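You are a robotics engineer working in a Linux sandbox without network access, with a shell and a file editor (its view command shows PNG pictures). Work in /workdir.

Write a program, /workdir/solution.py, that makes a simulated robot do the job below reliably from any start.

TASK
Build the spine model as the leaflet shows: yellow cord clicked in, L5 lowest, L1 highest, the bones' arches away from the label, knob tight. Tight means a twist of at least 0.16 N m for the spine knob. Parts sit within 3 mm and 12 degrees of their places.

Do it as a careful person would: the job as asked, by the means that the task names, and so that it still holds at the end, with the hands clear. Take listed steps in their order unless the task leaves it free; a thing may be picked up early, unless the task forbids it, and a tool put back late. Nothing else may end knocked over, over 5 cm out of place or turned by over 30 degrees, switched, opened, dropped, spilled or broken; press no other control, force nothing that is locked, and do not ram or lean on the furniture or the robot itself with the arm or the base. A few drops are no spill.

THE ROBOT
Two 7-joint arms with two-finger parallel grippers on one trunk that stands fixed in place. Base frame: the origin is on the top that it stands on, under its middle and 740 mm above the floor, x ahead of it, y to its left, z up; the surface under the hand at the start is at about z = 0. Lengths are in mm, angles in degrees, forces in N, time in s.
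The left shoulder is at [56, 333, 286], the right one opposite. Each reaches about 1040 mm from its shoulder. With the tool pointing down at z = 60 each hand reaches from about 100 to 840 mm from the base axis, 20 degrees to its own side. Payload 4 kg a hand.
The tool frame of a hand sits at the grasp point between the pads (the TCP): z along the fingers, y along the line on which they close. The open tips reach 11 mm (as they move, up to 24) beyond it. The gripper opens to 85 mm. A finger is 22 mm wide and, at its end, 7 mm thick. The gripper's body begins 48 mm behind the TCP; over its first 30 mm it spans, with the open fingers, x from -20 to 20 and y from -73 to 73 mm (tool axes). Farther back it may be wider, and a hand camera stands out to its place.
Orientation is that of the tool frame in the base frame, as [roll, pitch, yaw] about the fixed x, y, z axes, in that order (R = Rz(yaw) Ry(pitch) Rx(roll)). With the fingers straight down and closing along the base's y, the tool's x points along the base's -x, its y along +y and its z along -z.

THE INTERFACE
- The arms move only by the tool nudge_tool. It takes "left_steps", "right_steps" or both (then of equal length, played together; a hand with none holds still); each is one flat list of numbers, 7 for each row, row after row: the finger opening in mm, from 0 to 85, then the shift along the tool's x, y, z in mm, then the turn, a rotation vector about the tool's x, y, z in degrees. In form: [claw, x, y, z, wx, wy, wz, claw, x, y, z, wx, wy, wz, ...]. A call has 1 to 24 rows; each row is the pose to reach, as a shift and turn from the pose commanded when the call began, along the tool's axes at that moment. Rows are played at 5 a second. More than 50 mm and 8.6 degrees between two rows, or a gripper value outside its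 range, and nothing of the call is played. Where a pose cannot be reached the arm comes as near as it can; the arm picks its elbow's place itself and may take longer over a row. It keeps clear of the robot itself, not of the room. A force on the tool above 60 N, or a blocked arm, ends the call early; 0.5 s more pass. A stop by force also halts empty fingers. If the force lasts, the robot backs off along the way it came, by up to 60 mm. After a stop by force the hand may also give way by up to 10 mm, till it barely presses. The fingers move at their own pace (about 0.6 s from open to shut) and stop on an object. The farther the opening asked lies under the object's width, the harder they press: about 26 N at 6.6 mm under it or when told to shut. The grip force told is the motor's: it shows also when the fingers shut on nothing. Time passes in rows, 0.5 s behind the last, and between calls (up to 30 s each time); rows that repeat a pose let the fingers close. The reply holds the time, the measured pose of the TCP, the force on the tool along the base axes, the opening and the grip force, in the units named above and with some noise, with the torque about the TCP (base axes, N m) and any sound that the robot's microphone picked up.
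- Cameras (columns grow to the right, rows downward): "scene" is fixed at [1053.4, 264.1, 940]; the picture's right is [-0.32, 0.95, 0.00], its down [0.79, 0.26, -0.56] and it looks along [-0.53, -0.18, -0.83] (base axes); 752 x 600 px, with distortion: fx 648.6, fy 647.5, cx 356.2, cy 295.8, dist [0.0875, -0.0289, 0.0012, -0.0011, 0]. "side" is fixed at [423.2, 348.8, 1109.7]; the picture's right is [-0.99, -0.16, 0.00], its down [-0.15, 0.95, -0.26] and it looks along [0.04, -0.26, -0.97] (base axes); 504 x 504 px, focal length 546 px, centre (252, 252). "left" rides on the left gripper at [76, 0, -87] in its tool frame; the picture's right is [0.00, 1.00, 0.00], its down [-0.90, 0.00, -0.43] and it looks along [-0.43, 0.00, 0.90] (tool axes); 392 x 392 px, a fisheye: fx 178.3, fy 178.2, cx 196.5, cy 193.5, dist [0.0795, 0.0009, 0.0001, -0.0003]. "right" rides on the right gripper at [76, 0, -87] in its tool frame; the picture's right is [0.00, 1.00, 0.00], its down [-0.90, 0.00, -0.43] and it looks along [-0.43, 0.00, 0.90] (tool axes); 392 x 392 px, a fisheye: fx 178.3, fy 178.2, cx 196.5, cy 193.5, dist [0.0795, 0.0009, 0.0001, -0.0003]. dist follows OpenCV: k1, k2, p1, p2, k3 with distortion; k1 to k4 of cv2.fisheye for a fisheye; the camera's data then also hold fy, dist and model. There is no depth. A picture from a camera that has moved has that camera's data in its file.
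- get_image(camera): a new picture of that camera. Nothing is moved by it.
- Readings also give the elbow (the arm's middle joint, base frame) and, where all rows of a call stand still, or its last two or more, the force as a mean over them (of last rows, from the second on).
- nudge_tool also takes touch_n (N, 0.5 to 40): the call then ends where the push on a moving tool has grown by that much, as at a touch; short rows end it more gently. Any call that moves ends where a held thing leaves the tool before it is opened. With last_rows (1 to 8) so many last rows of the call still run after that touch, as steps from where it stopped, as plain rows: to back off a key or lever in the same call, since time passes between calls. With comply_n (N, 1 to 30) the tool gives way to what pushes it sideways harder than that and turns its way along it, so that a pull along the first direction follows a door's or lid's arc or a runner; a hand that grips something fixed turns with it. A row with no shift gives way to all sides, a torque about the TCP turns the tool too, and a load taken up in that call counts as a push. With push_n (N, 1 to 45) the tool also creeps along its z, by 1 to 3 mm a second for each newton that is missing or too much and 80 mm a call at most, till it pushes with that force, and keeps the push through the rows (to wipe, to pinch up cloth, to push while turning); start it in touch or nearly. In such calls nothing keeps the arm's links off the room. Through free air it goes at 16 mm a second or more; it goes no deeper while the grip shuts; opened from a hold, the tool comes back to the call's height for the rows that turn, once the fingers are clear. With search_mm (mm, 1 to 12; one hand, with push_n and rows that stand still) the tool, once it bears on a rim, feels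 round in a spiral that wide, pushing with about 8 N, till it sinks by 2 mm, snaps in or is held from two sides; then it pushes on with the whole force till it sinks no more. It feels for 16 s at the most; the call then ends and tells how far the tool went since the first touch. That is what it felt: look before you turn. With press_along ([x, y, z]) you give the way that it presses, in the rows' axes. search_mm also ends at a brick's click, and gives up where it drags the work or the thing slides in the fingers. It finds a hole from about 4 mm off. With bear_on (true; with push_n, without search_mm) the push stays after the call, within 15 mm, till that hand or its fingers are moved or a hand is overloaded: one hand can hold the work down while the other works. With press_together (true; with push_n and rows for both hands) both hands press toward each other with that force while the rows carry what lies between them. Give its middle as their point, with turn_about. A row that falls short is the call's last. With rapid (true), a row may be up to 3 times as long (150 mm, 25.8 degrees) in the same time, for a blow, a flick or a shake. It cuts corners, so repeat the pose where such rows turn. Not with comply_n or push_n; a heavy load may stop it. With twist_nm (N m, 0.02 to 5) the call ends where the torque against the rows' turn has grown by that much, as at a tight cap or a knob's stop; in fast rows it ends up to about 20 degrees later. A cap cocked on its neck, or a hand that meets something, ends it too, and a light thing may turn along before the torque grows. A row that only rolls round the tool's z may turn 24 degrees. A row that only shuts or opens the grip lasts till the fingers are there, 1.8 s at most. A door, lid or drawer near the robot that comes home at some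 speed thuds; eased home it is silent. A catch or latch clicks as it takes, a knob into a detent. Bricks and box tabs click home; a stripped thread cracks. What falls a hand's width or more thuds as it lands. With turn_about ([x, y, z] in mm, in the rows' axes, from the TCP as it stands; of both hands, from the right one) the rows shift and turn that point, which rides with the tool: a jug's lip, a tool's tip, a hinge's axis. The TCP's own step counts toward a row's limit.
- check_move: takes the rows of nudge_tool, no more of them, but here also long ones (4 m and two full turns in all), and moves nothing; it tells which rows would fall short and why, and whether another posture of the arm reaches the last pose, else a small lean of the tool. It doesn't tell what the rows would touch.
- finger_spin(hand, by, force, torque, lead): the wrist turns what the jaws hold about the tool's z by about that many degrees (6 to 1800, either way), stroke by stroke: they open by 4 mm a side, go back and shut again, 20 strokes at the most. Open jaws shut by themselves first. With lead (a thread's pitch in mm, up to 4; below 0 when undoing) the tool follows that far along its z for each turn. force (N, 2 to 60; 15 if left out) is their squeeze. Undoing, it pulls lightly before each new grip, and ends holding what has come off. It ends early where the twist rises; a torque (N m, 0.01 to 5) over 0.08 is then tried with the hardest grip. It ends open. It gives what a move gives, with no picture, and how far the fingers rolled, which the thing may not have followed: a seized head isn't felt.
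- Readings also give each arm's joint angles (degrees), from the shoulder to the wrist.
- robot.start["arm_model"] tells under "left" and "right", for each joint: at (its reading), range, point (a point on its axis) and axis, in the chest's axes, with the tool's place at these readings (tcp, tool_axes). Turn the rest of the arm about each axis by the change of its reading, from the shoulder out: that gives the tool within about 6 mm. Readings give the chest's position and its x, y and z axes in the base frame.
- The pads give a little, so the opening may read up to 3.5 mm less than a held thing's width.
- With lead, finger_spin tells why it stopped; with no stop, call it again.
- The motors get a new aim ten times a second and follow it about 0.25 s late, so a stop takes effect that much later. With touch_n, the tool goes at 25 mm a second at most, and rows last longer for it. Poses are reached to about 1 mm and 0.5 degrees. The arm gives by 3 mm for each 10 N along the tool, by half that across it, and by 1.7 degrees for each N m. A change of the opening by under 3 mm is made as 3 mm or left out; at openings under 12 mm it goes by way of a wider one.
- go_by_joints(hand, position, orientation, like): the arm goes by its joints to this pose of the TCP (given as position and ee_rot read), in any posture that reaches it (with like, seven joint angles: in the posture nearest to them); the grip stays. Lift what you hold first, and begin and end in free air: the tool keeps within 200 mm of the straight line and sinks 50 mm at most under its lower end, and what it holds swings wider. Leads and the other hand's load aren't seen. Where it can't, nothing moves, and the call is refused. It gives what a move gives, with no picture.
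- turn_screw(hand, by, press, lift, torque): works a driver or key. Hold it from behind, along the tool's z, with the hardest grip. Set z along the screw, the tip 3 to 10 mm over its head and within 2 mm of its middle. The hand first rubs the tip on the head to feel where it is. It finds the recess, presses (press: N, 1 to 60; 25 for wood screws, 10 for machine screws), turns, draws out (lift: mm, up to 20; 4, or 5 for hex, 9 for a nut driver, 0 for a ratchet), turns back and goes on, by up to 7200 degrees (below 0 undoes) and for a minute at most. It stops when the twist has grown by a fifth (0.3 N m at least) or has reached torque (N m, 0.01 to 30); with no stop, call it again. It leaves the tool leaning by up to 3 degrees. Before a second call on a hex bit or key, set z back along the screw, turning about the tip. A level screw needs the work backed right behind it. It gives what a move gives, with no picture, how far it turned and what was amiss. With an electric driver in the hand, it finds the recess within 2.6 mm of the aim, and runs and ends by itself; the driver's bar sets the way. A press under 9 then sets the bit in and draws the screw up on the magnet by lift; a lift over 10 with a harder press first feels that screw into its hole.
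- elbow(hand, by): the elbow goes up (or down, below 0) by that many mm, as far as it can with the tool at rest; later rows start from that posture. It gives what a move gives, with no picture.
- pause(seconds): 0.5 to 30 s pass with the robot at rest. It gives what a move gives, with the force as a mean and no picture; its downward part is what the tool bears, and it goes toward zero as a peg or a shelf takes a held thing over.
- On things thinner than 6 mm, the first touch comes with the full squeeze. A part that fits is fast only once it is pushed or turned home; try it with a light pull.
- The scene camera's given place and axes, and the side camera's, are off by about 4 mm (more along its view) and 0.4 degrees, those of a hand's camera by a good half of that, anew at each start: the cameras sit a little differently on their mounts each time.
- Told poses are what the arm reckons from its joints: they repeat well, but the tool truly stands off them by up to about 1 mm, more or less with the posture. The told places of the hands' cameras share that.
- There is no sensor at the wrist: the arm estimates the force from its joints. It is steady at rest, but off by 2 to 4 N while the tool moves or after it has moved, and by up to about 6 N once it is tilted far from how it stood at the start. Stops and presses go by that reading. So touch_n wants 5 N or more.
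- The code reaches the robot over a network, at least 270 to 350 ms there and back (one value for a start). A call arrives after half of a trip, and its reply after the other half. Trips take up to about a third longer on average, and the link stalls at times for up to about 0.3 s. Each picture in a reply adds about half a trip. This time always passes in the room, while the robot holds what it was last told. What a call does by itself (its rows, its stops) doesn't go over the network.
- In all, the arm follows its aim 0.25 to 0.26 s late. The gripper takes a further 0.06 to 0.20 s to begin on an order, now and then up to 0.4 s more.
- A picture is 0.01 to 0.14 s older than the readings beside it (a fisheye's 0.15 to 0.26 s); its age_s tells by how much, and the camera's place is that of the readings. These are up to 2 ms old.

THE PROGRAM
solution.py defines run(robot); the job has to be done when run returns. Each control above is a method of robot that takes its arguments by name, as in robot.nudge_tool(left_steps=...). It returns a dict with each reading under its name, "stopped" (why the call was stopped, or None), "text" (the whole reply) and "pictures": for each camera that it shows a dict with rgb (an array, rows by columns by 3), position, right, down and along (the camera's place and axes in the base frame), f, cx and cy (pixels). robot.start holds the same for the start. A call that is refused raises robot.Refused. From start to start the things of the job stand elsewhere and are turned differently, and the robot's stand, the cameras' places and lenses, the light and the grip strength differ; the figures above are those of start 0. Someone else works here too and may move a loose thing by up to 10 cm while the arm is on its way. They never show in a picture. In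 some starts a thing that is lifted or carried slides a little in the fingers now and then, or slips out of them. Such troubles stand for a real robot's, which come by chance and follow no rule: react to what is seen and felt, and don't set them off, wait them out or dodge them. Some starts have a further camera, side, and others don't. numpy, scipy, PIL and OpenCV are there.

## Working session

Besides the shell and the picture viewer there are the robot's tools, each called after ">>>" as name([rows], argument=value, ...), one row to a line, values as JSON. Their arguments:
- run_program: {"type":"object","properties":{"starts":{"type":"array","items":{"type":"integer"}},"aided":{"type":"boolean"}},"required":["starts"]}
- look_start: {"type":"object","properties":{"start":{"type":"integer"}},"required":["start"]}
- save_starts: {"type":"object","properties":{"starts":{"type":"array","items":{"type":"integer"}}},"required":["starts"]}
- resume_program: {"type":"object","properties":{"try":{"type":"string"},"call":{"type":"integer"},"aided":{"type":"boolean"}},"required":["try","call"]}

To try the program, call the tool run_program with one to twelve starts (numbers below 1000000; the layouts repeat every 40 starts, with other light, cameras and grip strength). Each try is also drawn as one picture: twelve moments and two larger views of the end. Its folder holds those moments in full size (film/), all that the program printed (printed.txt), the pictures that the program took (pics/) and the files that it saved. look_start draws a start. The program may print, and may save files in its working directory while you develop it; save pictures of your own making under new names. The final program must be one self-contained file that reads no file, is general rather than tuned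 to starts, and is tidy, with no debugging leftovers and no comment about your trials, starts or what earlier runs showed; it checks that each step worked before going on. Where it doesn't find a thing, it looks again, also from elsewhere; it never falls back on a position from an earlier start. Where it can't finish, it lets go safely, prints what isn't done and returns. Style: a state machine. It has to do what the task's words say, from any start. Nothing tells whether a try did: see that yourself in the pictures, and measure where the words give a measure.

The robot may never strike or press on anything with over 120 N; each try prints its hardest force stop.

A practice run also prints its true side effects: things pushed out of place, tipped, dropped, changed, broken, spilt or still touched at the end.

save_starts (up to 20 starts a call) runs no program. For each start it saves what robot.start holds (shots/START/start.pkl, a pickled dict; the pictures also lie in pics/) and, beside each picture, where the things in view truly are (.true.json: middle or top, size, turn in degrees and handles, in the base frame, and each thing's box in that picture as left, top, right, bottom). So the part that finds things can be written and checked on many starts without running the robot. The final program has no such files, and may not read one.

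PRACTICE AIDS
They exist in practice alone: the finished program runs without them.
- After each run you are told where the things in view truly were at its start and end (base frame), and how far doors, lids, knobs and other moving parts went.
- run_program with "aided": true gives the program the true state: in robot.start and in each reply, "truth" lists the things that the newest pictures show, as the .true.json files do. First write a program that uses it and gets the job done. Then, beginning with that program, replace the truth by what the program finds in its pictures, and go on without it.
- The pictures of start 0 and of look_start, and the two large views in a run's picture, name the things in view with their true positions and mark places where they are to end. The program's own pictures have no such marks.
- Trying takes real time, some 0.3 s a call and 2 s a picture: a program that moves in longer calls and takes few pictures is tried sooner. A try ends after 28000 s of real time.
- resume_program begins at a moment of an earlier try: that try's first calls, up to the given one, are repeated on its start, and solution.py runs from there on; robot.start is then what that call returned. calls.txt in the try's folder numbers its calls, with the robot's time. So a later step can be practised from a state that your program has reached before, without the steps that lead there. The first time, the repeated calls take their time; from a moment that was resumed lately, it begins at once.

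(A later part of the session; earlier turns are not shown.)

>>> run_program(starts=[1203,23417,70061,118205,256789,304422,417730,523354,608896,731119,845507,990438])

```text
start 1203: the program ran to its end; ended at 1056 s after 405 calls; force stops 0; side effects: none; picture: runs/034_start1203/film.png
truly, at the start (base frame, mm): spine stand middle [340.0, -75.0, 121.0], turned 99.0 degrees; sacrum middle [300.0, 207.0, 18.0], turned 8.0 degrees; spinal disc middle [135.0, -241.0, 5.0], turned 52.0 degrees; vertebra middle [714.0, 183.0, 15.0], turned -51.0 degrees; spinal disc middle [152.0, 212.0, 5.0], turned -92.0 degrees; vertebra middle [549.0, 17.0, 15.0], turned -23.0 degrees; spinal disc middle [425.0, 183.0, 5.0], turned 113.0 degrees; vertebra middle [532.0, 193.0, 15.0], turned -132.0 degrees; spinal disc middle [76.0, 120.0, 5.0], turned -139.0 degrees; vertebra middle [494.0, -113.0, 15.0], turned 94.0 degrees; spinal disc middle [51.0, -222.0, 5.0], turned -137.0 degrees; vertebra middle [802.0, 41.0, 15.0], turned -16.0 degrees; spinal disc middle [371.0, 91.0, 5.0], turned -9.0 degrees; yellow nerve cord middle [155.0, 28.0, 96.0], turned -69.0 degrees; spine knob middle [235.0, 20.0, 8.0], turned 88.0 degrees; leaflet middle [632.0, -277.0, 133.0], turned -179.0 degrees
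truly, at the end (base frame, mm): spine stand middle [340.0, -75.0, 121.0], turned 99.0 degrees; sacrum middle [329.0, -77.0, 38.0], turned 97.0 degrees; spinal disc middle [341.0, -75.0, 225.0], turned 99.0 degrees; vertebra middle [315.0, -78.0, 80.0], turned 97.0 degrees; spinal disc middle [340.0, -75.0, 159.0], turned -81.0 degrees; vertebra middle [316.0, -81.0, 113.0], turned 104.0 degrees; spinal disc middle [340.0, -75.0, 93.0], turned 96.0 degrees; vertebra middle [315.0, -79.0, 146.0], turned 99.0 degrees; spinal disc middle [340.0, -76.0, 126.0], turned 99.0 degrees; vertebra middle [315.0, -79.0, 179.0], turned 99.0 degrees; spinal disc middle [340.0, -75.0, 192.0], turned 100.0 degrees; vertebra middle [315.0, -79.0, 212.0], turned 99.0 degrees; spinal disc middle [340.0, -75.0, 61.0], turned 103.0 degrees; yellow nerve cord middle [312.0, -79.0, 134.0], turned -59.0 degrees; spine knob middle [340.0, -75.0, 238.0], turned -146.0 degrees; muscle stimulator middle [195.0, -790.0, 37.0], turned 0.0 degrees
The spine model is built.

start 23417: the program ran to its end; ended at 1004 s after 375 calls; force stops 0; side effects: none; picture: runs/034_start23417/film.png
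truly, at the start (base frame, mm): spine stand middle [394.0, 31.0, 121.0], turned -179.0 degrees; sacrum middle [364.0, -240.0, 18.0], turned -145.0 degrees; spinal disc middle [451.0, -138.0, 5.0], turned 49.0 degrees; vertebra middle [702.0, 53.0, 15.0], turned -44.0 degrees; spinal disc middle [116.0, 205.0, 5.0], turned 162.0 degrees; vertebra middle [722.0, -100.0, 15.0], turned 109.0 degrees; spinal disc middle [217.0, 77.0, 5.0], turned 2.0 degrees; vertebra middle [448.0, 198.0, 15.0], turned 9.0 degrees; spinal disc middle [569.0, 7.0, 5.0], turned 43.0 degrees; vertebra middle [574.0, 151.0, 15.0], turned 4.0 degrees; spinal disc middle [384.0, -118.0, 5.0], turned -81.0 degrees; vertebra middle [782.0, 193.0, 15.0], turned 20.0 degrees; spinal disc middle [138.0, 20.0, 5.0], turned -41.0 degrees; yellow nerve cord middle [264.0, -114.0, 96.0], turned -75.0 degrees; spine knob middle [105.0, -119.0, 8.0], turned 45.0 degrees; cord block middle [264.0, -114.0, 16.0], turned -165.0 degrees
truly, at the end (base frame, mm): spine stand middle [394.0, 31.0, 121.0], turned -179.0 degrees; sacrum middle [394.0, 20.0, 38.0], turned -179.0 degrees; spinal disc middle [394.0, 31.0, 126.0], turned 1.0 degrees; vertebra middle [393.0, 6.0, 80.0], turned 178.0 degrees; spinal disc middle [394.0, 31.0, 225.0], turned 1.0 degrees; vertebra middle [397.0, 6.0, 113.0], turned -173.0 degrees; spinal disc middle [394.0, 31.0, 159.0], turned 1.0 degrees; vertebra middle [395.0, 6.0, 146.0], turned -179.0 degrees; spinal disc middle [394.0, 31.0, 93.0], turned -173.0 degrees; vertebra middle [394.0, 5.0, 179.0], turned -179.0 degrees; spinal disc middle [394.0, 31.0, 61.0], turned 2.0 degrees; vertebra middle [394.0, 5.0, 212.0], turned -179.0 degrees; spinal disc middle [394.0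, 31.0, 192.0], turned 1.0 degrees; yellow nerve cord middle [395.0, 3.0, 134.0], turned 16.0 degrees; spine knob middle [394.0, 31.0, 238.0], turned -177.0 degrees; muscle stimulator middle [245.0, -790.0, 37.0], turned 0.0 degrees
The spine model is built.

start 70061: the program ran to its end; ended at 1026 s after 378 calls; force stops 0; side effects: none; picture: runs/034_start70061/film.png
truly, at the start (base frame, mm): spine stand middle [425.0, 12.0, 121.0], turned -159.0 degrees; sacrum middle [253.0, 44.0, 18.0], turned 46.0 degrees; spinal disc middle [394.0, 180.0, 5.0], turned -80.0 degrees; vertebra middle [705.0, 147.0, 15.0], turned -119.0 degrees; spinal disc middle [311.0, 218.0, 5.0], turned 176.0 degrees; vertebra middle [736.0, -71.0, 15.0], turned -141.0 degrees; spinal disc middle [228.0, 285.0, 5.0], turned -145.0 degrees; vertebra middle [497.0, 180.0, 15.0], turned 2.0 degrees; spinal disc middle [349.0, -233.0, 5.0], turned -41.0 degrees; vertebra middle [574.0, -121.0, 15.0], turned -164.0 degrees; spinal disc middle [464.0, -120.0, 5.0], turned -10.0 degrees; vertebra middle [878.0, 27.0, 15.0], turned -62.0 degrees; spinal disc middle [284.0, -60.0, 5.0], turned -69.0 degrees; yellow nerve cord middle [149.0, -34.0, 96.0], turned -92.0 degrees; spine knob middle [342.0, 312.0, 8.0], turned 161.0 degrees; leaflet middle [623.0, -296.0, 133.0], turned 179.0 degrees
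truly, at the end (base frame, mm): spine stand middle [425.0, 12.0, 121.0], turned -159.0 degrees; sacrum middle [429.0, 2.0, 38.0], turned -158.0 degrees; spinal disc middle [425.0, 12.0, 126.0], turned 23.0 degrees; vertebra middle [433.0, -11.0, 80.0], turned -160.0 degrees; spinal disc middle [425.0, 12.0, 159.0], turned -159.0 degrees; vertebra middle [434.0, -12.0, 113.0], turned -160.0 degrees; spinal disc middle [425.0, 12.0, 192.0], turned 21.0 degrees; vertebra middle [434.0, -12.0, 146.0], turned -159.0 degrees; spinal disc middle [425.0, 12.0, 225.0], turned 22.0 degrees; vertebra middle [434.0, -12.0, 179.0], turned -159.0 degrees; spinal disc middle [425.0, 12.0, 93.0], turned -162.0 degrees; vertebra middle [434.0, -12.0, 212.0], turned -159.0 degrees; spinal disc middle [425.0, 12.0, 61.0], turned 22.0 degrees; yellow nerve cord middle [435.0, -14.0, 134.0], turned 18.0 degrees; spine knob middle [425.0, 12.0, 238.0], turned -95.0 degrees; muscle stimulator middle [245.0, -790.0, 37.0], turned 0.0 degrees
The spine model is built.

start 118205: the program ran to its end; ended at 1238 s after 460 calls; force stops 0; side effects: none; picture: runs/034_start118205/film.png
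truly, at the start (base frame, mm): spine stand middle [438.0, 188.0, 121.0], turned -106.0 degrees; sacrum middle [402.0, -90.0, 18.0], turned -10.0 degrees; spinal disc middle [626.0, 158.0, 5.0], turned 103.0 degrees; vertebra middle [642.0, 273.0, 15.0], turned 2.0 degrees; spinal disc middle [294.0, 201.0, 5.0], turned 23.0 degrees; vertebra middle [745.0, -58.0, 15.0], turned 164.0 degrees; spinal disc middle [292.0, 84.0, 5.0], turned -9.0 degrees; vertebra middle [598.0, 36.0, 15.0], turned 175.0 degrees; spinal disc middle [348.0, -221.0, 5.0], turned 3.0 degrees; vertebra middle [545.0, -109.0, 15.0], turned 93.0 degrees; spinal disc middle [236.0, -178.0, 5.0], turned -65.0 degrees; vertebra middle [883.0, -71.0, 15.0], turned 39.0 degrees; spinal disc middle [193.0, 143.0, 5.0], turned 84.0 degrees; yellow nerve cord middle [283.0, -20.0, 96.0], turned -95.0 degrees; spine knob middle [421.0, 0.0, 8.0], turned 177.0 degrees; cord block middle [283.0, -20.0, 16.0], turned 175.0 degrees
truly, at the end (base frame, mm): spine stand middle [438.0, 188.0, 121.0], turned -106.0 degrees; sacrum middle [448.0, 184.0, 38.0], turned -108.0 degrees; spinal disc middle [438.0, 188.0, 126.0], turned -109.0 degrees; vertebra middle [462.0, 183.0, 80.0], turned -101.0 degrees; spinal disc middle [438.0, 187.0, 61.0], turned -108.0 degrees; vertebra middle [461.0, 178.0, 113.0], turned -111.0 degrees; spinal disc middle [438.0, 187.0, 93.0], turned 73.0 degrees; vertebra middle [462.0, 180.0, 146.0], turned -106.0 degrees; spinal disc middle [438.0, 187.0, 225.0], turned 74.0 degrees; vertebra middle [463.0, 180.0, 179.0], turned -106.0 degrees; spinal disc middle [438.0, 187.0, 192.0], turned 74.0 degrees; vertebra middle [463.0, 180.0, 212.0], turned -105.0 degrees; spinal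 disc middle [438.0, 188.0, 159.0], turned -108.0 degrees; yellow nerve cord middle [464.0, 179.0, 134.0], turned 70.0 degrees; spine knob middle [438.0, 188.0, 238.0], turned 46.0 degrees; muscle stimulator middle [245.0, -790.0, 37.0], turned 0.0 degrees
Setback in approach: the sacrum is not where it was.
Setback in carry: the disc did not get where it was sent.
The spine model is built.

start 256789: the program ran to its end; ended at 1111 s after 423 calls; force stops 0; side effects: none; picture: runs/034_start256789/film.png
truly, at the start (base frame, mm): spine stand middle [508.0, 27.0, 121.0], turned 178.0 degrees; sacrum middle [379.0, -144.0, 18.0], turned 84.0 degrees; spinal disc middle [450.0, 152.0, 5.0], turned 116.0 degrees; vertebra middle [770.0, 77.0, 15.0], turned 137.0 degrees; spinal disc middle [270.0, 240.0, 5.0], turned 82.0 degrees; vertebra middle [482.0, 253.0, 15.0], turned -16.0 degrees; spinal disc middle [339.0, 91.0, 5.0], turned 99.0 degrees; vertebra middle [732.0, -107.0, 15.0], turned 171.0 degrees; spinal disc middle [629.0, 154.0, 5.0], turned -19.0 degrees; vertebra middle [540.0, -107.0, 15.0], turned -98.0 degrees; spinal disc middle [315.0, -1.0, 5.0], turned 157.0 degrees; vertebra middle [896.0, -88.0, 15.0], turned 171.0 degrees; spinal disc middle [167.0, -134.0, 5.0], turned -117.0 degrees; yellow nerve cord middle [189.0, 12.0, 96.0], turned -116.0 degrees; spine knob middle [290.0, -59.0, 8.0], turned 11.0 degrees; leaflet middle [722.0, -282.0, 133.0], turned 177.0 degrees
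truly, at the end (base frame, mm): spine stand middle [508.0, 27.0, 121.0], turned 178.0 degrees; sacrum middle [508.0, 16.0, 38.0], turned 178.0 degrees; spinal disc middle [508.0, 27.0, 61.0], turned 175.0 degrees; vertebra middle [506.0, 2.0, 80.0], turned 175.0 degrees; spinal disc middle [508.0, 27.0, 192.0], turned 179.0 degrees; vertebra middle [506.0, 2.0, 113.0], turned 176.0 degrees; spinal disc middle [508.0, 26.0, 126.0], turned 177.0 degrees; vertebra middle [505.0, 1.0, 146.0], turned 175.0 degrees; spinal disc middle [508.0, 27.0, 93.0], turned -6.0 degrees; vertebra middle [507.0, 1.0, 179.0], turned 178.0 degrees; spinal disc middle [508.0, 26.0, 159.0], turned 178.0 degrees; vertebra middle [507.0, 1.0, 212.0], turned 178.0 degrees; spinal disc middle [508.0, 27.0, 225.0], turned -1.0 degrees; yellow nerve cord middle [507.0, -1.0, 134.0], turned -27.0 degrees; spine knob middle [508.0, 27.0, 238.0], turned 152.0 degrees; muscle stimulator middle [295.0, -790.0, 37.0], turned 0.0 degrees
Setback in approach: the disc is not where it was.
The spine model is built.

start 304422: the program ran to its end; ended at 1185 s after 456 calls; force stops 0; side effects: none; picture: runs/034_start304422/film.png
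truly, at the start (base frame, mm): spine stand middle [434.0, -3.0, 121.0], turned 162.0 degrees; sacrum middle [397.0, -178.0, 18.0], turned -116.0 degrees; spinal disc middle [440.0, 135.0, 5.0], turned -52.0 degrees; vertebra middle [755.0, 103.0, 15.0], turned -162.0 degrees; spinal disc middle [181.0, -211.0, 5.0], turned 57.0 degrees; vertebra middle [689.0, -107.0, 15.0], turned -91.0 degrees; spinal disc middle [152.0, 46.0, 5.0], turned 59.0 degrees; vertebra middle [608.0, 87.0, 15.0], turned 175.0 degrees; spinal disc middle [284.0, -63.0, 5.0], turned 179.0 degrees; vertebra middle [582.0, -76.0, 15.0], turned 178.0 degrees; spinal disc middle [423.0, 238.0, 5.0], turned 43.0 degrees; vertebra middle [933.0, 34.0, 15.0], turned -47.0 degrees; spinal disc middle [284.0, -116.0, 5.0], turned -178.0 degrees; yellow nerve cord middle [287.0, 28.0, 96.0], turned -61.0 degrees; spine knob middle [337.0, 141.0, 8.0], turned -108.0 degrees; leaflet middle [691.0, -274.0, 133.0], turned -176.0 degrees
truly, at the end (base frame, mm): spine stand middle [434.0, -3.0, 121.0], turned 161.0 degrees; sacrum middle [431.0, -14.0, 38.0], turned 163.0 degrees; spinal disc middle [434.0, -3.0, 61.0], turned -16.0 degrees; vertebra middle [428.0, -27.0, 80.0], turned 166.0 degrees; spinal disc middle [435.0, -3.0, 225.0], turned 162.0 degrees; vertebra middle [424.0, -26.0, 113.0], turned 156.0 degrees; spinal disc middle [434.0, -3.0, 192.0], turned 161.0 degrees; vertebra middle [426.0, -27.0, 146.0], turned 161.0 degrees; spinal disc middle [434.0, -3.0, 93.0], turned -14.0 degrees; vertebra middle [426.0, -28.0, 179.0], turned 161.0 degrees; spinal disc middle [435.0, -3.0, 159.0], turned 164.0 degrees; vertebra middle [427.0, -28.0, 212.0], turned 162.0 degrees; spinal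 disc middle [435.0, -3.0, 126.0], turned -19.0 degrees; yellow nerve cord middle [426.0, -30.0, 134.0], turned 12.0 degrees; spine knob middle [434.0, -3.0, 238.0], turned 31.0 degrees; muscle stimulator middle [245.0, -790.0, 37.0], turned 0.0 degrees
Setback in carry: the L4 has slipped from the fingers.
Setback in pick: the L4 has slipped from the fingers.
The spine model is built.

start 417730: the program ran to its end; ended at 1071 s after 407 calls; force stops 0; side effects: none; picture: runs/034_start417730/film.png
truly, at the start (base frame, mm): spine stand middle [440.0, 30.0, 121.0], turned 180.0 degrees; sacrum middle [374.0, -105.0, 18.0], turned 110.0 degrees; spinal disc middle [234.0, 178.0, 5.0], turned 53.0 degrees; vertebra middle [499.0, 170.0, 15.0], turned 78.0 degrees; spinal disc middle [216.0, -18.0, 5.0], turned -176.0 degrees; vertebra middle [584.0, 41.0, 15.0], turned -12.0 degrees; spinal disc middle [328.0, 8.0, 5.0], turned 29.0 degrees; vertebra middle [660.0, 217.0, 15.0], turned 121.0 degrees; spinal disc middle [67.0, 88.0, 5.0], turned 136.0 degrees; vertebra middle [572.0, -82.0, 15.0], turned -89.0 degrees; spinal disc middle [282.0, -114.0, 5.0], turned -129.0 degrees; vertebra middle [772.0, -120.0, 15.0], turned -103.0 degrees; spinal disc middle [322.0, 117.0, 5.0], turned 49.0 degrees; yellow nerve cord middle [139.0, -36.0, 96.0], turned -70.0 degrees; spine knob middle [244.0, 89.0, 8.0], turned -91.0 degrees; leaflet middle [700.0, -304.0, 133.0], turned -180.0 degrees
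truly, at the end (base frame, mm): spine stand middle [440.0, 30.0, 121.0], turned 180.0 degrees; sacrum middle [440.0, 19.0, 38.0], turned -179.0 degrees; spinal disc middle [440.0, 30.0, 126.0], turned -179.0 degrees; vertebra middle [440.0, 5.0, 80.0], turned 179.0 degrees; spinal disc middle [440.0, 30.0, 159.0], turned 4.0 degrees; vertebra middle [440.0, 5.0, 113.0], turned 179.0 degrees; spinal disc middle [441.0, 30.0, 225.0], turned -180.0 degrees; vertebra middle [440.0, 5.0, 146.0], turned 178.0 degrees; spinal disc middle [441.0, 30.0, 192.0], turned -179.0 degrees; vertebra middle [442.0, 4.0, 179.0], turned -177.0 degrees; spinal disc middle [441.0, 30.0, 93.0], turned -1.0 degrees; vertebra middle [441.0, 4.0, 212.0], turned -179.0 degrees; spinal disc middle [440.0, 30.0, 61.0], turned -180.0 degrees; yellow nerve cord middle [441.0, 2.0, 134.0], turned 21.0 degrees; spine knob middle [440.0, 30.0, 238.0], turned 138.0 degrees; muscle stimulator middle [245.0, -790.0, 37.0], turned 0.0 degrees
Setback in approach: the L2 is not where it was.
The spine model is built.

start 523354: the program ran to its end; ended at 1009 s after 369 calls; force stops 0; side effects: none; picture: runs/034_start523354/film.png
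truly, at the start (base frame, mm): spine stand middle [445.0, 35.0, 121.0], turned 77.0 degrees; sacrum middle [364.0, -186.0, 18.0], turned 109.0 degrees; spinal disc middle [225.0, 2.0, 5.0], turned -40.0 degrees; vertebra middle [715.0, 269.0, 15.0], turned 18.0 degrees; spinal disc middle [253.0, 267.0, 5.0], turned -5.0 degrees; vertebra middle [620.0, 89.0, 15.0], turned -27.0 degrees; spinal disc middle [378.0, -86.0, 5.0], turned -122.0 degrees; vertebra middle [340.0, 172.0, 15.0], turned 4.0 degrees; spinal disc middle [273.0, -125.0, 5.0], turned 162.0 degrees; vertebra middle [484.0, 227.0, 15.0], turned -134.0 degrees; spinal disc middle [298.0, 68.0, 5.0], turned -94.0 degrees; vertebra middle [760.0, 55.0, 15.0], turned -22.0 degrees; spinal disc middle [217.0, 179.0, 5.0], turned 39.0 degrees; yellow nerve cord middle [143.0, -32.0, 96.0], turned -86.0 degrees; spine knob middle [126.0, 141.0, 8.0], turned 138.0 degrees; leaflet middle [644.0, -280.0, 133.0], turned 180.0 degrees
truly, at the end (base frame, mm): spine stand middle [445.0, 35.0, 121.0], turned 77.0 degrees; sacrum middle [435.0, 38.0, 38.0], turned 76.0 degrees; spinal disc middle [446.0, 35.0, 126.0], turned -102.0 degrees; vertebra middle [421.0, 40.0, 80.0], turned 76.0 degrees; spinal disc middle [446.0, 34.0, 225.0], turned -103.0 degrees; vertebra middle [420.0, 38.0, 113.0], turned 82.0 degrees; spinal disc middle [446.0, 35.0, 61.0], turned -104.0 degrees; vertebra middle [420.0, 40.0, 146.0], turned 79.0 degrees; spinal disc middle [445.0, 35.0, 159.0], turned -103.0 degrees; vertebra middle [421.0, 41.0, 179.0], turned 77.0 degrees; spinal disc middle [445.0, 35.0, 93.0], turned 79.0 degrees; vertebra middle [420.0, 40.0, 212.0], turned 77.0 degrees; spinal disc middle [445.0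, 35.0, 192.0], turned 75.0 degrees; yellow nerve cord middle [418.0, 42.0, 134.0], turned -99.0 degrees; spine knob middle [445.0, 35.0, 238.0], turned 1.0 degrees; muscle stimulator middle [245.0, -790.0, 37.0], turned 0.0 degrees
The spine model is built.

start 608896: the program ran to its end; ended at 1075 s after 400 calls; force stops 0; side effects: none; picture: runs/034_start608896/film.png
truly, at the start (base frame, mm): spine stand middle [427.0, 0.0, 121.0], turned 179.0 degrees; sacrum middle [87.0, 213.0, 18.0], turned 177.0 degrees; spinal disc middle [172.0, 193.0, 5.0], turned -78.0 degrees; vertebra middle [519.0, 200.0, 15.0], turned 36.0 degrees; spinal disc middle [107.0, -114.0, 5.0], turned -97.0 degrees; vertebra middle [619.0, -88.0, 15.0], turned 151.0 degrees; spinal disc middle [289.0, -174.0, 5.0], turned 139.0 degrees; vertebra middle [683.0, 177.0, 15.0], turned -14.0 degrees; spinal disc middle [304.0, 45.0, 5.0], turned 77.0 degrees; vertebra middle [588.0, 55.0, 15.0], turned -3.0 degrees; spinal disc middle [407.0, -173.0, 5.0], turned 48.0 degrees; vertebra middle [880.0, 19.0, 15.0], turned -163.0 degrees; spinal disc middle [396.0, 153.0, 5.0], turned -56.0 degrees; yellow nerve cord middle [201.0, -172.0, 96.0], turned -59.0 degrees; spine knob middle [122.0, 7.0, 8.0], turned -81.0 degrees; cord block middle [201.0, -172.0, 16.0], turned -149.0 degrees
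truly, at the end (base frame, mm): spine stand middle [426.0, -1.0, 121.0], turned 178.0 degrees; sacrum middle [426.0, -12.0, 38.0], turned 175.0 degrees; spinal disc middle [426.0, -1.0, 225.0], turned -2.0 degrees; vertebra middle [426.0, -26.0, 80.0], turned 179.0 degrees; spinal disc middle [426.0, -1.0, 192.0], turned -2.0 degrees; vertebra middle [424.0, -26.0, 113.0], turned 176.0 degrees; spinal disc middle [427.0, -1.0, 159.0], turned -3.0 degrees; vertebra middle [425.0, -26.0, 146.0], turned 177.0 degrees; spinal disc middle [426.0, -1.0, 61.0], turned -179.0 degrees; vertebra middle [425.0, -26.0, 179.0], turned 177.0 degrees; spinal disc middle [426.0, -1.0, 126.0], turned 174.0 degrees; vertebra middle [426.0, -27.0, 212.0], turned 180.0 degrees; spinal disc middle [426.0, 0.0, 93.0], turned -1.0 degrees; yellow nerve cord middle [424.0, -28.0, 134.0], turned 30.0 degrees; spine knob middle [426.0, -1.0, 238.0], turned -38.0 degrees; muscle stimulator middle [245.0, -790.0, 37.0], turned 0.0 degrees
Setback in approach: the sacrum is not where it was.
The spine model is built.

start 731119: the program ran to its end; ended at 1065 s after 403 calls; force stops 0; side effects: none; picture: runs/034_start731119/film.png
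truly, at the start (base frame, mm): spine stand middle [418.0, 26.0, 121.0], turned -177.0 degrees; sacrum middle [298.0, 69.0, 18.0], turned -72.0 degrees; spinal disc middle [204.0, -6.0, 5.0], turned 146.0 degrees; vertebra middle [715.0, 154.0, 15.0], turned -3.0 degrees; spinal disc middle [502.0, 172.0, 5.0], turned 25.0 degrees; vertebra middle [802.0, -98.0, 15.0], turned -58.0 degrees; spinal disc middle [40.0, 190.0, 5.0], turned 148.0 degrees; vertebra middle [612.0, -24.0, 15.0], turned 19.0 degrees; spinal disc middle [399.0, -190.0, 5.0], turned 14.0 degrees; vertebra middle [498.0, -134.0, 15.0], turned 90.0 degrees; spinal disc middle [208.0, -215.0, 5.0], turned 85.0 degrees; vertebra middle [833.0, 53.0, 15.0], turned -99.0 degrees; spinal disc middle [415.0, 211.0, 5.0], turned -12.0 degrees; yellow nerve cord middle [217.0, -125.0, 96.0], turned -77.0 degrees; spine knob middle [302.0, 218.0, 8.0], turned 119.0 degrees; cord block middle [217.0, -125.0, 16.0], turned -167.0 degrees
truly, at the end (base frame, mm): spine stand middle [418.0, 26.0, 121.0], turned -178.0 degrees; sacrum middle [419.0, 15.0, 38.0], turned -175.0 degrees; spinal disc middle [418.0, 26.0, 159.0], turned -176.0 degrees; vertebra middle [419.0, 2.0, 80.0], turned -178.0 degrees; spinal disc middle [418.0, 26.0, 61.0], turned 178.0 degrees; vertebra middle [419.0, 1.0, 113.0], turned -177.0 degrees; spinal disc middle [418.0, 26.0, 192.0], turned 1.0 degrees; vertebra middle [418.0, 0.0, 146.0], turned 179.0 degrees; spinal disc middle [418.0, 26.0, 126.0], turned -178.0 degrees; vertebra middle [419.0, 0.0, 179.0], turned -178.0 degrees; spinal disc middle [418.0, 26.0, 225.0], turned -178.0 degrees; vertebra middle [419.0, 0.0, 212.0], turned -178.0 degrees; spinal disc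 middle [418.0, 26.0, 93.0], turned 3.0 degrees; yellow nerve cord middle [421.0, -2.0, 134.0], turned 13.0 degrees; spine knob middle [418.0, 26.0, 238.0], turned -119.0 degrees; muscle stimulator middle [245.0, -790.0, 37.0], turned 0.0 degrees
Setback in approach: the sacrum is not where it was.
The spine model is built.

start 845507: the program ran to its end; ended at 1347 s after 578 calls; force stops 0; side effects: none; picture: runs/034_start845507/film.png
truly, at the start (base frame, mm): spine stand middle [474.0, -65.0, 121.0], turned 3.0 degrees; sacrum middle [325.0, -48.0, 18.0], turned 75.0 degrees; spinal disc middle [576.0, 246.0, 5.0], turned 87.0 degrees; vertebra middle [785.0, 182.0, 15.0], turned -9.0 degrees; spinal disc middle [379.0, 125.0, 5.0], turned -138.0 degrees; vertebra middle [798.0, -75.0, 15.0], turned 12.0 degrees; spinal disc middle [196.0, 247.0, 5.0], turned -73.0 degrees; vertebra middle [633.0, 75.0, 15.0], turned -16.0 degrees; spinal disc middle [530.0, 131.0, 5.0], turned -48.0 degrees; vertebra middle [621.0, -80.0, 15.0], turned 160.0 degrees; spinal disc middle [276.0, 101.0, 5.0], turned 75.0 degrees; vertebra middle [935.0, 11.0, 15.0], turned -179.0 degrees; spinal disc middle [160.0, 148.0, 5.0], turned 47.0 degrees; yellow nerve cord middle [190.0, 26.0, 96.0], turned -120.0 degrees; spine knob middle [207.0, -205.0, 8.0], turned -151.0 degrees; cord block middle [190.0, 26.0, 16.0], turned 150.0 degrees
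truly, at the end (base frame, mm): spine stand middle [474.0, -65.0, 121.0], turned 3.0 degrees; sacrum middle [474.0, -54.0, 38.0], turned 1.0 degrees; spinal disc middle [474.0, -65.0, 159.0], turned 5.0 degrees; vertebra middle [472.0, -40.0, 80.0], turned 3.0 degrees; spinal disc middle [474.0, -65.0, 93.0], turned -177.0 degrees; vertebra middle [472.0, -40.0, 113.0], turned 4.0 degrees; spinal disc middle [474.0, -65.0, 225.0], turned -177.0 degrees; vertebra middle [472.0, -40.0, 146.0], turned 4.0 degrees; spinal disc middle [474.0, -65.0, 61.0], turned 180.0 degrees; vertebra middle [472.0, -40.0, 179.0], turned 3.0 degrees; spinal disc middle [474.0, -65.0, 126.0], turned 5.0 degrees; vertebra middle [473.0, -39.0, 212.0], turned 2.0 degrees; spinal disc middle [474.0, -65.0, 192.0], turned 2.0 degrees; yellow nerve cord middle [473.0, -37.0, 134.0], turned 153.0 degrees; spine knob middle [474.0, -65.0, 238.0], turned -13.0 degrees; muscle stimulator middle [295.0, -790.0, 37.0], turned 0.0 degrees
The spine model is built.

start 990438: the program ran to its end; ended at 1203 s after 494 calls; force stops 0; side effects: none; picture: runs/034_start990438/film.png
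truly, at the start (base frame, mm): spine stand middle [462.0, 22.0, 121.0], turned -173.0 degrees; sacrum middle [379.0, 227.0, 18.0], turned 72.0 degrees; spinal disc middle [470.0, -135.0, 5.0], turned 88.0 degrees; vertebra middle [641.0, 76.0, 15.0], turned -138.0 degrees; spinal disc middle [626.0, 226.0, 5.0], turned -40.0 degrees; vertebra middle [769.0, -105.0, 15.0], turned -163.0 degrees; spinal disc middle [420.0, -207.0, 5.0], turned -16.0 degrees; vertebra middle [499.0, 197.0, 15.0], turned -59.0 degrees; spinal disc middle [111.0, -79.0, 5.0], turned 24.0 degrees; vertebra middle [651.0, -52.0, 15.0], turned 170.0 degrees; spinal disc middle [339.0, -100.0, 5.0], turned -139.0 degrees; vertebra middle [921.0, 5.0, 15.0], turned -165.0 degrees; spinal disc middle [286.0, -19.0, 5.0], turned 18.0 degrees; yellow nerve cord middle [188.0, 11.0, 96.0], turned -118.0 degrees; spine knob middle [311.0, 74.0, 8.0], turned -134.0 degrees; leaflet middle [755.0, -273.0, 133.0], turned 179.0 degrees
truly, at the end (base frame, mm): spine stand middle [462.0, 22.0, 121.0], turned -173.0 degrees; sacrum middle [463.0, 12.0, 38.0], turned -174.0 degrees; spinal disc middle [462.0, 23.0, 61.0], turned -174.0 degrees; vertebra middle [464.0, -2.0, 80.0], turned -173.0 degrees; spinal disc middle [462.0, 23.0, 192.0], turned 6.0 degrees; vertebra middle [467.0, -2.0, 113.0], turned -169.0 degrees; spinal disc middle [462.0, 23.0, 159.0], turned 7.0 degrees; vertebra middle [465.0, -3.0, 146.0], turned -173.0 degrees; spinal disc middle [111.0, -79.0, 5.0], turned 24.0 degrees; vertebra middle [465.0, -3.0, 179.0], turned -173.0 degrees; spinal disc middle [461.0, 22.0, 93.0], turned 7.0 degrees; vertebra middle [466.0, -3.0, 212.0], turned -173.0 degrees; spinal disc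 middle [462.0, 23.0, 126.0], turned -175.0 degrees; yellow nerve cord middle [465.0, -5.0, 134.0], turned -20.0 degrees; spine knob middle [311.0, 74.0, 8.0], turned -134.0 degrees; muscle stimulator middle [295.0, -790.0, 37.0], turned 0.0 degrees
Setback in check: the L1 is not in its place.
Setback in approach: the L1 is not where it was.
Setback in choose: the L1 is out of reach.
Setback in choose: the L1 is out of reach.
Setback in choose: the L1 is out of reach.
Setback in choose: the L1 is out of reach.
Setback in choose: the L1 is out of reach.
Setback in choose: the L1 is out of reach.
Setback in choose: the L1 is out of reach.
Not done: L1, disc, knob.
```

```bash
cd /workdir; ls; ls runs/034_start990438; ls runs/034_start990438/pics | wc -l; cat runs/034_start990438/printed.txt; cmp solution.py final_034.py && echo same; wc -l src/*.py
```

```text
__pycache__
build.py
chaos.py
dev.py
devhooks.py
droptest.py
ed.py
final_034.py
good_021.py
good_023.py
good_029.py
good_031.py
good_032.py
good_033.py
lib0.py
lib1.py
pics
runs
shots
simplan.py
solution.py
src
src_bak3
src_bak4
src_bak5
start0
stats.py
v
calls.txt
film
film.png
pics
printed.txt
solution.py
292
Setback in check: the L1 is not in its place.
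Setback in approach: the L1 is not where it was.
Setback in choose: the L1 is out of reach.
Setback in choose: the L1 is out of reach.
Setback in choose: the L1 is out of reach.
Setback in choose: the L1 is out of reach.
Setback in choose: the L1 is out of reach.
Setback in choose: the L1 is out of reach.
Setback in choose: the L1 is out of reach.
Not done: L1, disc, knob.
same
  283 src/10_motion.py
   79 src/20_picture.py
  107 src/30_fit.py
  202 src/40_shapes.py
   46 src/45_measures.py
  304 src/50_find.py
  336 src/60_plan.py
  482 src/70_job.py
 1839 total
```

```bash
cd /workdir; cat src/50_find.py
```

```text
# Finding the things

CELL = 4.0
TABLE = np.stack(np.broadcast_arrays(np.arange(-40, 1120, CELL)[:, None], np.arange(-380, 381, CELL), 0.0), -1)


def likeness(picture, shape, spots, yaws):
    """How much each spot and turn looks like the shape, from 0 to 1."""
    turns = np.array([turn("z", yaw) for yaw in yaws])

    def seen(image, local):
        return picture.sample(image, spots[:, None, None] + np.einsum("tij,nj->tni", turns, local - shape.middle))

    inside = sum(share * seen(picture.looks[look], points).mean(-1) for look, share, points in shape.probes)
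    ground = 1 - picture.looks[shape.probes[0][0]] if spots[0, 2] else picture.looks["wood"]
    beside = np.maximum(seen(ground, shape.around), seen(ground, shape.around + shape.height * UP)).mean(-1)
    return (inside / sum(probe[1] for probe in shape.probes) * beside) ** 1.5


def match(pictures, shape, centre, span):
    """How much the best place near the centre, and at its height, looks like the shape, and that place."""
    yaws = np.arange(0, max(shape.period, 1), 15.0)
    for step in (span / 3, span / 9):
        grid = np.arange(-3, 3.1) * step
        spots = np.array([centre + [x, y, 0] for x in grid for y in grid])
        scores = np.mean([likeness(picture, shape, spots, yaws) for picture in pictures], axis=0)
        best = yaws[np.argmax(scores.max(0))]
        turned = wrap(yaws - best, max(shape.period, 1))
        top = np.maximum(scores - scores.max() + 0.04, 0) * (np.abs(turned) < 40)
        centre, yaw = at(top.sum(1) @ spots / top.sum(), centre[2]), best + top.sum(0) @ turned / top.sum()
        yaws = yaw + (np.arange(-12, 12.1, 3) if shape.period else np.zeros(1))
    return float(scores.max()), Place(centre - turn("z", yaw) @ shape.middle, yaw)


def shows(picture, shape, spot):
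    points = at(spot, shape.height) + circle(2 * shape.radius)
    return picture.steepness(at(spot, 0)) > 0.58 and picture.sees(points).mean() > 0.9


def views_of(pictures, shape, spot):
    """The pictures that show the spot, the steepest view first."""
    return sorted((picture for picture in pictures if shows(picture, shape, spot)),
                  key=lambda picture: -picture.steepness(at(spot, 0)))


def measure(picture, thing, span=9.0):
    """The fit of a thing's outline near its known place, or None where it is not there."""
    shape = thing.shape
    if shape is STAND:
        fit = Fit(picture, STAND, thing.place, ON_TABLE[:2], (5, 3, 1.5))
    elif shape is CORD:
        fit = Fit(picture, CORD, thing.place, ON_TABLE if thing.fallen else ON_TABLE[:2], (6, 3, 1.5))
    else:
        score, place = match([picture], shape, thing.centre(), span)
        if score < 0.35:
            return None
        fit = Fit(picture, shape, place)
    return fit if fit.share > 0.3 else None


def find_blobs(pictures, shape, z):
    """Spots at that height where any of the pictures shows a patch of about the shape's colour and size."""
    spots, sigma, points = [], shape.radius / CELL / 2, TABLE + (z + shape.height) * UP
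    for picture in pictures:
        chart = picture.sample(picture.looks[shape.probes[0][0]], points) * picture.sees(points)
        blobs = ndimage.gaussian_filter(chart, sigma) - ndimage.gaussian_filter(chart, 2.2 * sigma)
        for spot in points[(blobs == ndimage.maximum_filter(blobs, int(3 * sigma))) & (blobs > 0.12)]:
            if shows(picture, shape, spot) and all(apart(spot, other) > 10 for other in spots):
                spots.append(at(spot, z))
    return spots


def find_all(pictures, shape):
    """Every place on the table that may hold the shape, as (likeness, place), the likeliest first."""
    matches = []
    for spot in find_blobs(pictures, shape, 0):
        pair = [match([picture], shape, spot, 8 + shape.radius / 4) for picture in views_of(pictures, shape, spot)[:2]]
        score, place = max(pair, key=lambda m: m[0])
        matches.append((0.75 * score + 0.25 * min(m[0] for m in pair), place))
    found = []
    for score, place in sorted(matches, key=lambda m: -m[0]):
        if all(apart(place(shape.middle), other(shape.middle)) > shape.radius for _, other in found):
            found.append((score, place))
    return found


def find_raised(pictures, shape, spot):
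    """Places near the spot at which the shape lies on top of something, as (likeness, place)."""
    found = []
    for seed in find_blobs(pictures, shape, 16):
        views = views_of(pictures, shape, seed)[:4]
        if apart(seed, spot) < 130 and len(views) > 1:
            heights = np.arange(-10.0, 45, 4)
            scores = np.array([match(views, shape, at(seed, z), 8 + shape.radius / 4)[0] for z in heights])
            top = np.maximum(scores - scores.max() + 0.05, 0)
            found.append(match(views, shape, at(seed, top @ heights / top.sum()), 8 + shape.radius / 4))
    return [(score, place.moved([0, 0, RAISED_SLACK / 2, 0, 0, 0])) for score, place in found if place.p[2] > 5]


def colour_misfit(picture, shape, place):
    """How far the colour of a vertebra's three tips is from that of the shape."""
    points = place(shape.tips[:, None] + np.r_[circle(5, count=6), circle(10, count=8)])
    colours = np.stack([picture.sample(picture.red, points), picture.sample(picture.blue, points)], -1)
    plain = np.array([-0.08, 0.12])
    way = (shape.tip_colour - plain) / np.linalg.norm(shape.tip_colour - plain)
    along = (colours - plain) @ way
    aside = np.abs((colours - plain) @ [-way[1], way[0]])
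    return -float(np.sort(along - 2 * aside, axis=1)[:, -3:].mean())


def find_upright_cord(pictures, spots, z, yaw=0.0):
    """How much the likeliest of the spots looks like the cord standing with its foot at z, and that place."""
    def score(spots):
        total, count = 0.0, 0.0
        shaft, over = spots[:, None] + column(z + 36, z + 172)[::2], spots[:, None] + column(z + 194, z + 208)
        for picture in pictures:
            total += (picture.sample(picture.looks["yellow"], shaft) * picture.sees(shaft)).mean(-1)
            total -= 0.3 * picture.sample(picture.looks["yellow"], over).mean(-1)
            count += picture.sees(shaft).mean(-1)
        return total / np.maximum(count, 0.8 * min(len(pictures), 2))

    spots = spots[np.argmax(score(spots))] + np.array([(x, y, 0) for x in range(-6, 7) for y in range(-6, 7)])
    scores = score(spots)
    return float(scores.max()), Place(at(spots[scores > scores.max() - 0.05].mean(0), z), yaw)


def find_fallen_cord(pictures, spot):
    """How much the likeliest place looks like the cord lying on the table or across something, and that place.

    Its foot is the end nearer to the spot where it was dropped."""
    def place(x):
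        """From the middle's x and y, the direction and the heights of both ends."""
        foot, head = np.clip(x[3:], 4.5, 70)
        R = turn("z", x[2]) @ turn("y", np.degrees(np.arccos((head - foot) / CORD.height)))
        return Place(at(x, (foot + head) / 2) - CORD.height / 2 * R[:, 2], R=R)

    def score(x):
        shaft = place(x)(np.linspace(2, CORD.height - 2, 40)[:, None] * UP)
        return np.mean([picture.sample(image, shaft).mean() for picture, image in zip(views, images)])

    patches, count = ndimage.label(ndimage.gaussian_filter(table_chart(pictures, "yellow"), 2) > 0.08)
    patch = TABLE[patches == 1 + np.argmax(np.bincount(patches.ravel(), minlength=2)[1:])]
    views = [p for p in pictures if count and p.steepness(patch.mean(0)) > 0.7 and p.sees(patch).mean() > 0.9]
    if len(views) < 2:
        return 0.0, None
    way = np.linalg.svd(patch - patch.mean(0), full_matrices=False)[2][0]
    x = np.r_[patch.mean(0)[:2], bearing(way if way @ (patch.mean(0) - spot) > 0 else -way), 10, 10]
    for blur in (5, 2, 1):
        images = [ndimage.gaussian_filter(ramp(picture.blue, -0.06, -0.2), blur) for picture in views]
        x[3:] = np.clip(x[3:], 4.5, 70)
        x = minimize(lambda x: -score(x), x, method="Nelder-Mead",
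                     options={"initial_simplex": x + blur * np.r_[np.zeros((1, 5)), np.eye(5)]}).x
    x[3:] *= x[3:] > 10
    return float(score(x)), place(x)


def find_cord(pictures, stand, trouble):
    """The cord's place, or None. It stands in its block unless there has been trouble."""
    found = [find_upright_cord(pictures, TABLE.reshape(-1, 3), CORD_IN_BLOCK)]
    if trouble is not None and found[0][0] < 0.8:
        found += [find_upright_cord(pictures, at(stand(SACRUM.socket), 0)[None], CORD_SEAT, stand.yaw + 270),
                  find_fallen_cord(pictures, trouble)]
    score, place = max(found, key=lambda entry: entry[0])
    note('cord scores', [f[0] for f in found], place.p, place.yaw, place.lean)  # DEV
    return place if score > 0.55 else None


def table_chart(pictures, look):
    """A look as the pictures show it on the table, steep views counting most."""
    total, weights = 0.0, 1e-3
    for picture in pictures:
        weight = picture.sees(TABLE) * (picture.position[2] / np.linalg.norm(TABLE - picture.position, axis=2)) ** 6
        total, weights = total + weight * picture.sample(picture.looks[look], TABLE), weights + weight
    return total / weights


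def find_bare(pictures, things):
    """Where the table has wide room, once the given things are taken away."""
    bare = table_chart(pictures, "wood") > 0.6
    for thing in things:
        bare |= np.linalg.norm(TABLE - at(thing.centre(), 0), axis=2) < thing.shape.radius + 20
    return ndimage.binary_erosion(bare, iterations=14)


def find_leaflet(pictures):
    """How well the leaflet's front edge shows on the table, and the place of its middle."""
    chart = (table_chart(pictures, "pale") - table_chart(pictures, "wood")).astype(np.float32)
    grid = np.arange(-60, 61) * CELL
    best = (-1.0, None)
    for yaw in np.arange(0, 360, 2.0):
        x, y = (np.add.outer(grid * axis[0], grid * axis[1]) for axis in turn("z", yaw).T[:2])
        face = (np.abs(x) < 208) & (y > 2) & (y < 40)
        table = (np.abs(x) < 235) & (y > -22) & (y < 14) & ((np.abs(x) > 214) | (y < -2))
        scores = cv2.filter2D(chart, -1, (face / face.sum() - table / table.sum()) / 2, borderType=cv2.BORDER_CONSTANT)
        if scores.max() > best[0]:
            best = (float(scores.max()), Place(TABLE.reshape(-1, 3)[scores.argmax()], yaw))
    return best


def measure_stand(picture, place):
    """The stand's place near the given one, or None, and whether the label has confirmed it."""
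    base = measure(picture, Thing(STAND, place))
    if base is None:
        return None, False
    label = Fit(picture, LABEL, base.place, np.r_[ON_TABLE[2:], [[*base.place.R[:, 1], 0, 0, 0]]])
    note('stand', base.place.p, base.share, label.place.p, label.place.yaw, label.share)  # DEV
    return (label.place, True) if label.share > 0.75 else (base.place, False)


def find_stand(pictures, known=None):
    """The stand's place, wherever it is and however it is turned, or None."""
    seeds = [place for score, place in find_all(pictures, STAND)[:2] if score > 0.25]
    for seed in [known] + seeds if known else seeds:
        for picture in views_of(pictures, STAND, seed.p):
            place, _ = measure_stand(picture, seed)
            if place is not None:
                turned = max((Place(place.p, yaw) for yaw in range(0, 360, 3)), key=lambda q:
                             picture.sample(picture.looks["cream"], q(LABEL.face)).mean()
                             + picture.sample(picture.looks["dark"], q(LABEL.around)).mean())
                place, confirmed = measure_stand(picture, turned)
                if confirmed:
                    return place
    return None


def measure_hold(picture, shape, place, p, R):
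    """The place of a held part in the tool frame (p, R). It counts as level unless it has plainly slid."""
    def fitted(freedoms, start):
        return Fit(picture, shape, start, np.c_[freedoms[:, :3] @ R.T, freedoms[:, 3:] @ R.T], (6, 4, 2.5, 1.5), pivot)

    pivot = p + 14 * R[:, 2]
    freedoms = {CORD: AS_SWUNG, KNOB: AS_GRIPPED}.get(shape, AS_SLID)
    fit = fitted(freedoms, place)
    if fit.share < 0.7:
        slides = product((-4, 0, 4), (-4, 0, 4), (-12, 0, 12)) if freedoms is AS_SLID else product((-5, 5), [0], [0])
        starts = [place.moved(np.r_[R @ [x, 0, z], tilt * R[:, 1]], pivot) for x, z, tilt in slides]
        fit = max([fit] + [fitted(freedoms, start) for start in starts], key=lambda fit: fit.share)
    before, after = place.within(p, R), fit.place.within(p, R)
    tilt = Rotation.from_matrix(after.R @ before.R.T).as_rotvec(degrees=True)[1]
    note('held', shape.name, fit.share, after.p - before.p, Rotation.from_matrix(after.R @ before.R.T).as_rotvec(degrees=True))  # DEV
    sunk = abs(after.p[2] - before.p[2]) > 2.6 and shape is not DISC
    if freedoms is AS_SLID and abs(tilt) < (5.5 if shape is DISC else 2.6) and not sunk:
        fit = max(fitted(AS_GRIPPED, place), fit, key=lambda f: f.share - 0.2 * (f is fit))
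    return fit.place.within(p, R)


def find_mount(pictures, things, mount):
    """The camera mount with which the pictures agree on where the things are. Corrects their places too."""
    for _ in range(2):
        fits = {thing: list(filter(None, (measure(picture, thing)
                                          for picture in views_of(pictures, thing.shape, thing.centre()))))
                for thing in things}
        things = sorted((thing for thing in things if len(fits[thing]) > 1), key=lambda thing: -len(fits[thing]))[:7]
        if not things:
            raise Setback("too little is in view to check the camera")
        places, mount, scatter = agree([fits[thing] for thing in things], mount)
        for thing, place in zip(things, places):
            thing.place = Place(place.p, thing.place.yaw if thing.shape is STAND else place.yaw)
        for picture in pictures:
            picture.remount(mount)
    note('mount', mount, scatter, [(t.shape.name, len(fits[t])) for t in things])  # DEV
    if scatter > 0.5:
        raise Setback("the camera's pictures do not agree")
    return mount


def is_seated(picture, shape, place):
    """Whether the picture shows the part at its place on the stand."""
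    look, _, points = shape.probes[0]
    image = picture.looks[look] * (1 - picture.looks["blue"] * (shape in VERTEBRAE))
    score = picture.sample(image, place(points)).mean()
    note('seated', shape.name, score, -colour_misfit(picture, shape, place) if shape in VERTEBRAE else '')  # DEV
    return score > 0.65 and colour_misfit(picture, shape, place) < 0 if shape in VERTEBRAE else score > 0.5


def find_parts(pictures, wanted, stand, ghosts, trouble):
    """The wanted parts, as far as the pictures show them.

    ghosts: spots where a near look has found nothing; trouble: a spot where the next part may lie on something."""
    kinds = [shape if shape not in VERTEBRAE else VERTEBRAE[2] for shape in wanted if shape is not CORD]
    seen = [(score + 0.15 * (kind is SACRUM), Thing(kind, place)) for kind in set(kinds)
            for score, place in find_all(pictures, kind) if score > 0.42]
    if trouble is not None and wanted[0] is not CORD:
        seen += [(score + 0.3, Thing(kinds[0], place))
                 for score, place in find_raised(pictures, kinds[0], trouble) if score > 0.6]
    seen = [(score - 0.25 * sum(np.linalg.norm(thing.centre() - ghost) < 15 for ghost in ghosts), thing)
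            for score, thing in seen]
    things = []
    for score, thing in sorted(seen, key=lambda entry: -entry[0]):
        free = all(apart(thing.centre(), other.centre()) > 0.7 * max(thing.shape.radius, other.shape.radius) + 8
                   for other in things) and apart(thing.centre(), stand.p) > (30 if thing.raised else STAND.radius)
        if thing.shape in kinds and free and score > 0.2 and abs(thing.centre()[1]) < TABLE_SIDE:
            kinds.remove(thing.shape)
            things.append(thing)
    bones, levels = [thing for thing in things if thing.shape in VERTEBRAE], [s for s in wanted if s in VERTEBRAE]
    misfits = [[np.mean([colour_misfit(picture, shape, bone.place)
                         for picture in views_of(pictures, shape, bone.centre())[:2]] or 0) for shape in levels]
               for bone in bones]
    for bone, level in zip(*linear_sum_assignment(np.reshape(misfits, (len(bones), len(levels))))):
        bones[bone].shape = levels[level]
    cord = find_cord(pictures, stand, trouble) if CORD in wanted else None
    return things + [Thing(CORD, cord)] if cord else things
```

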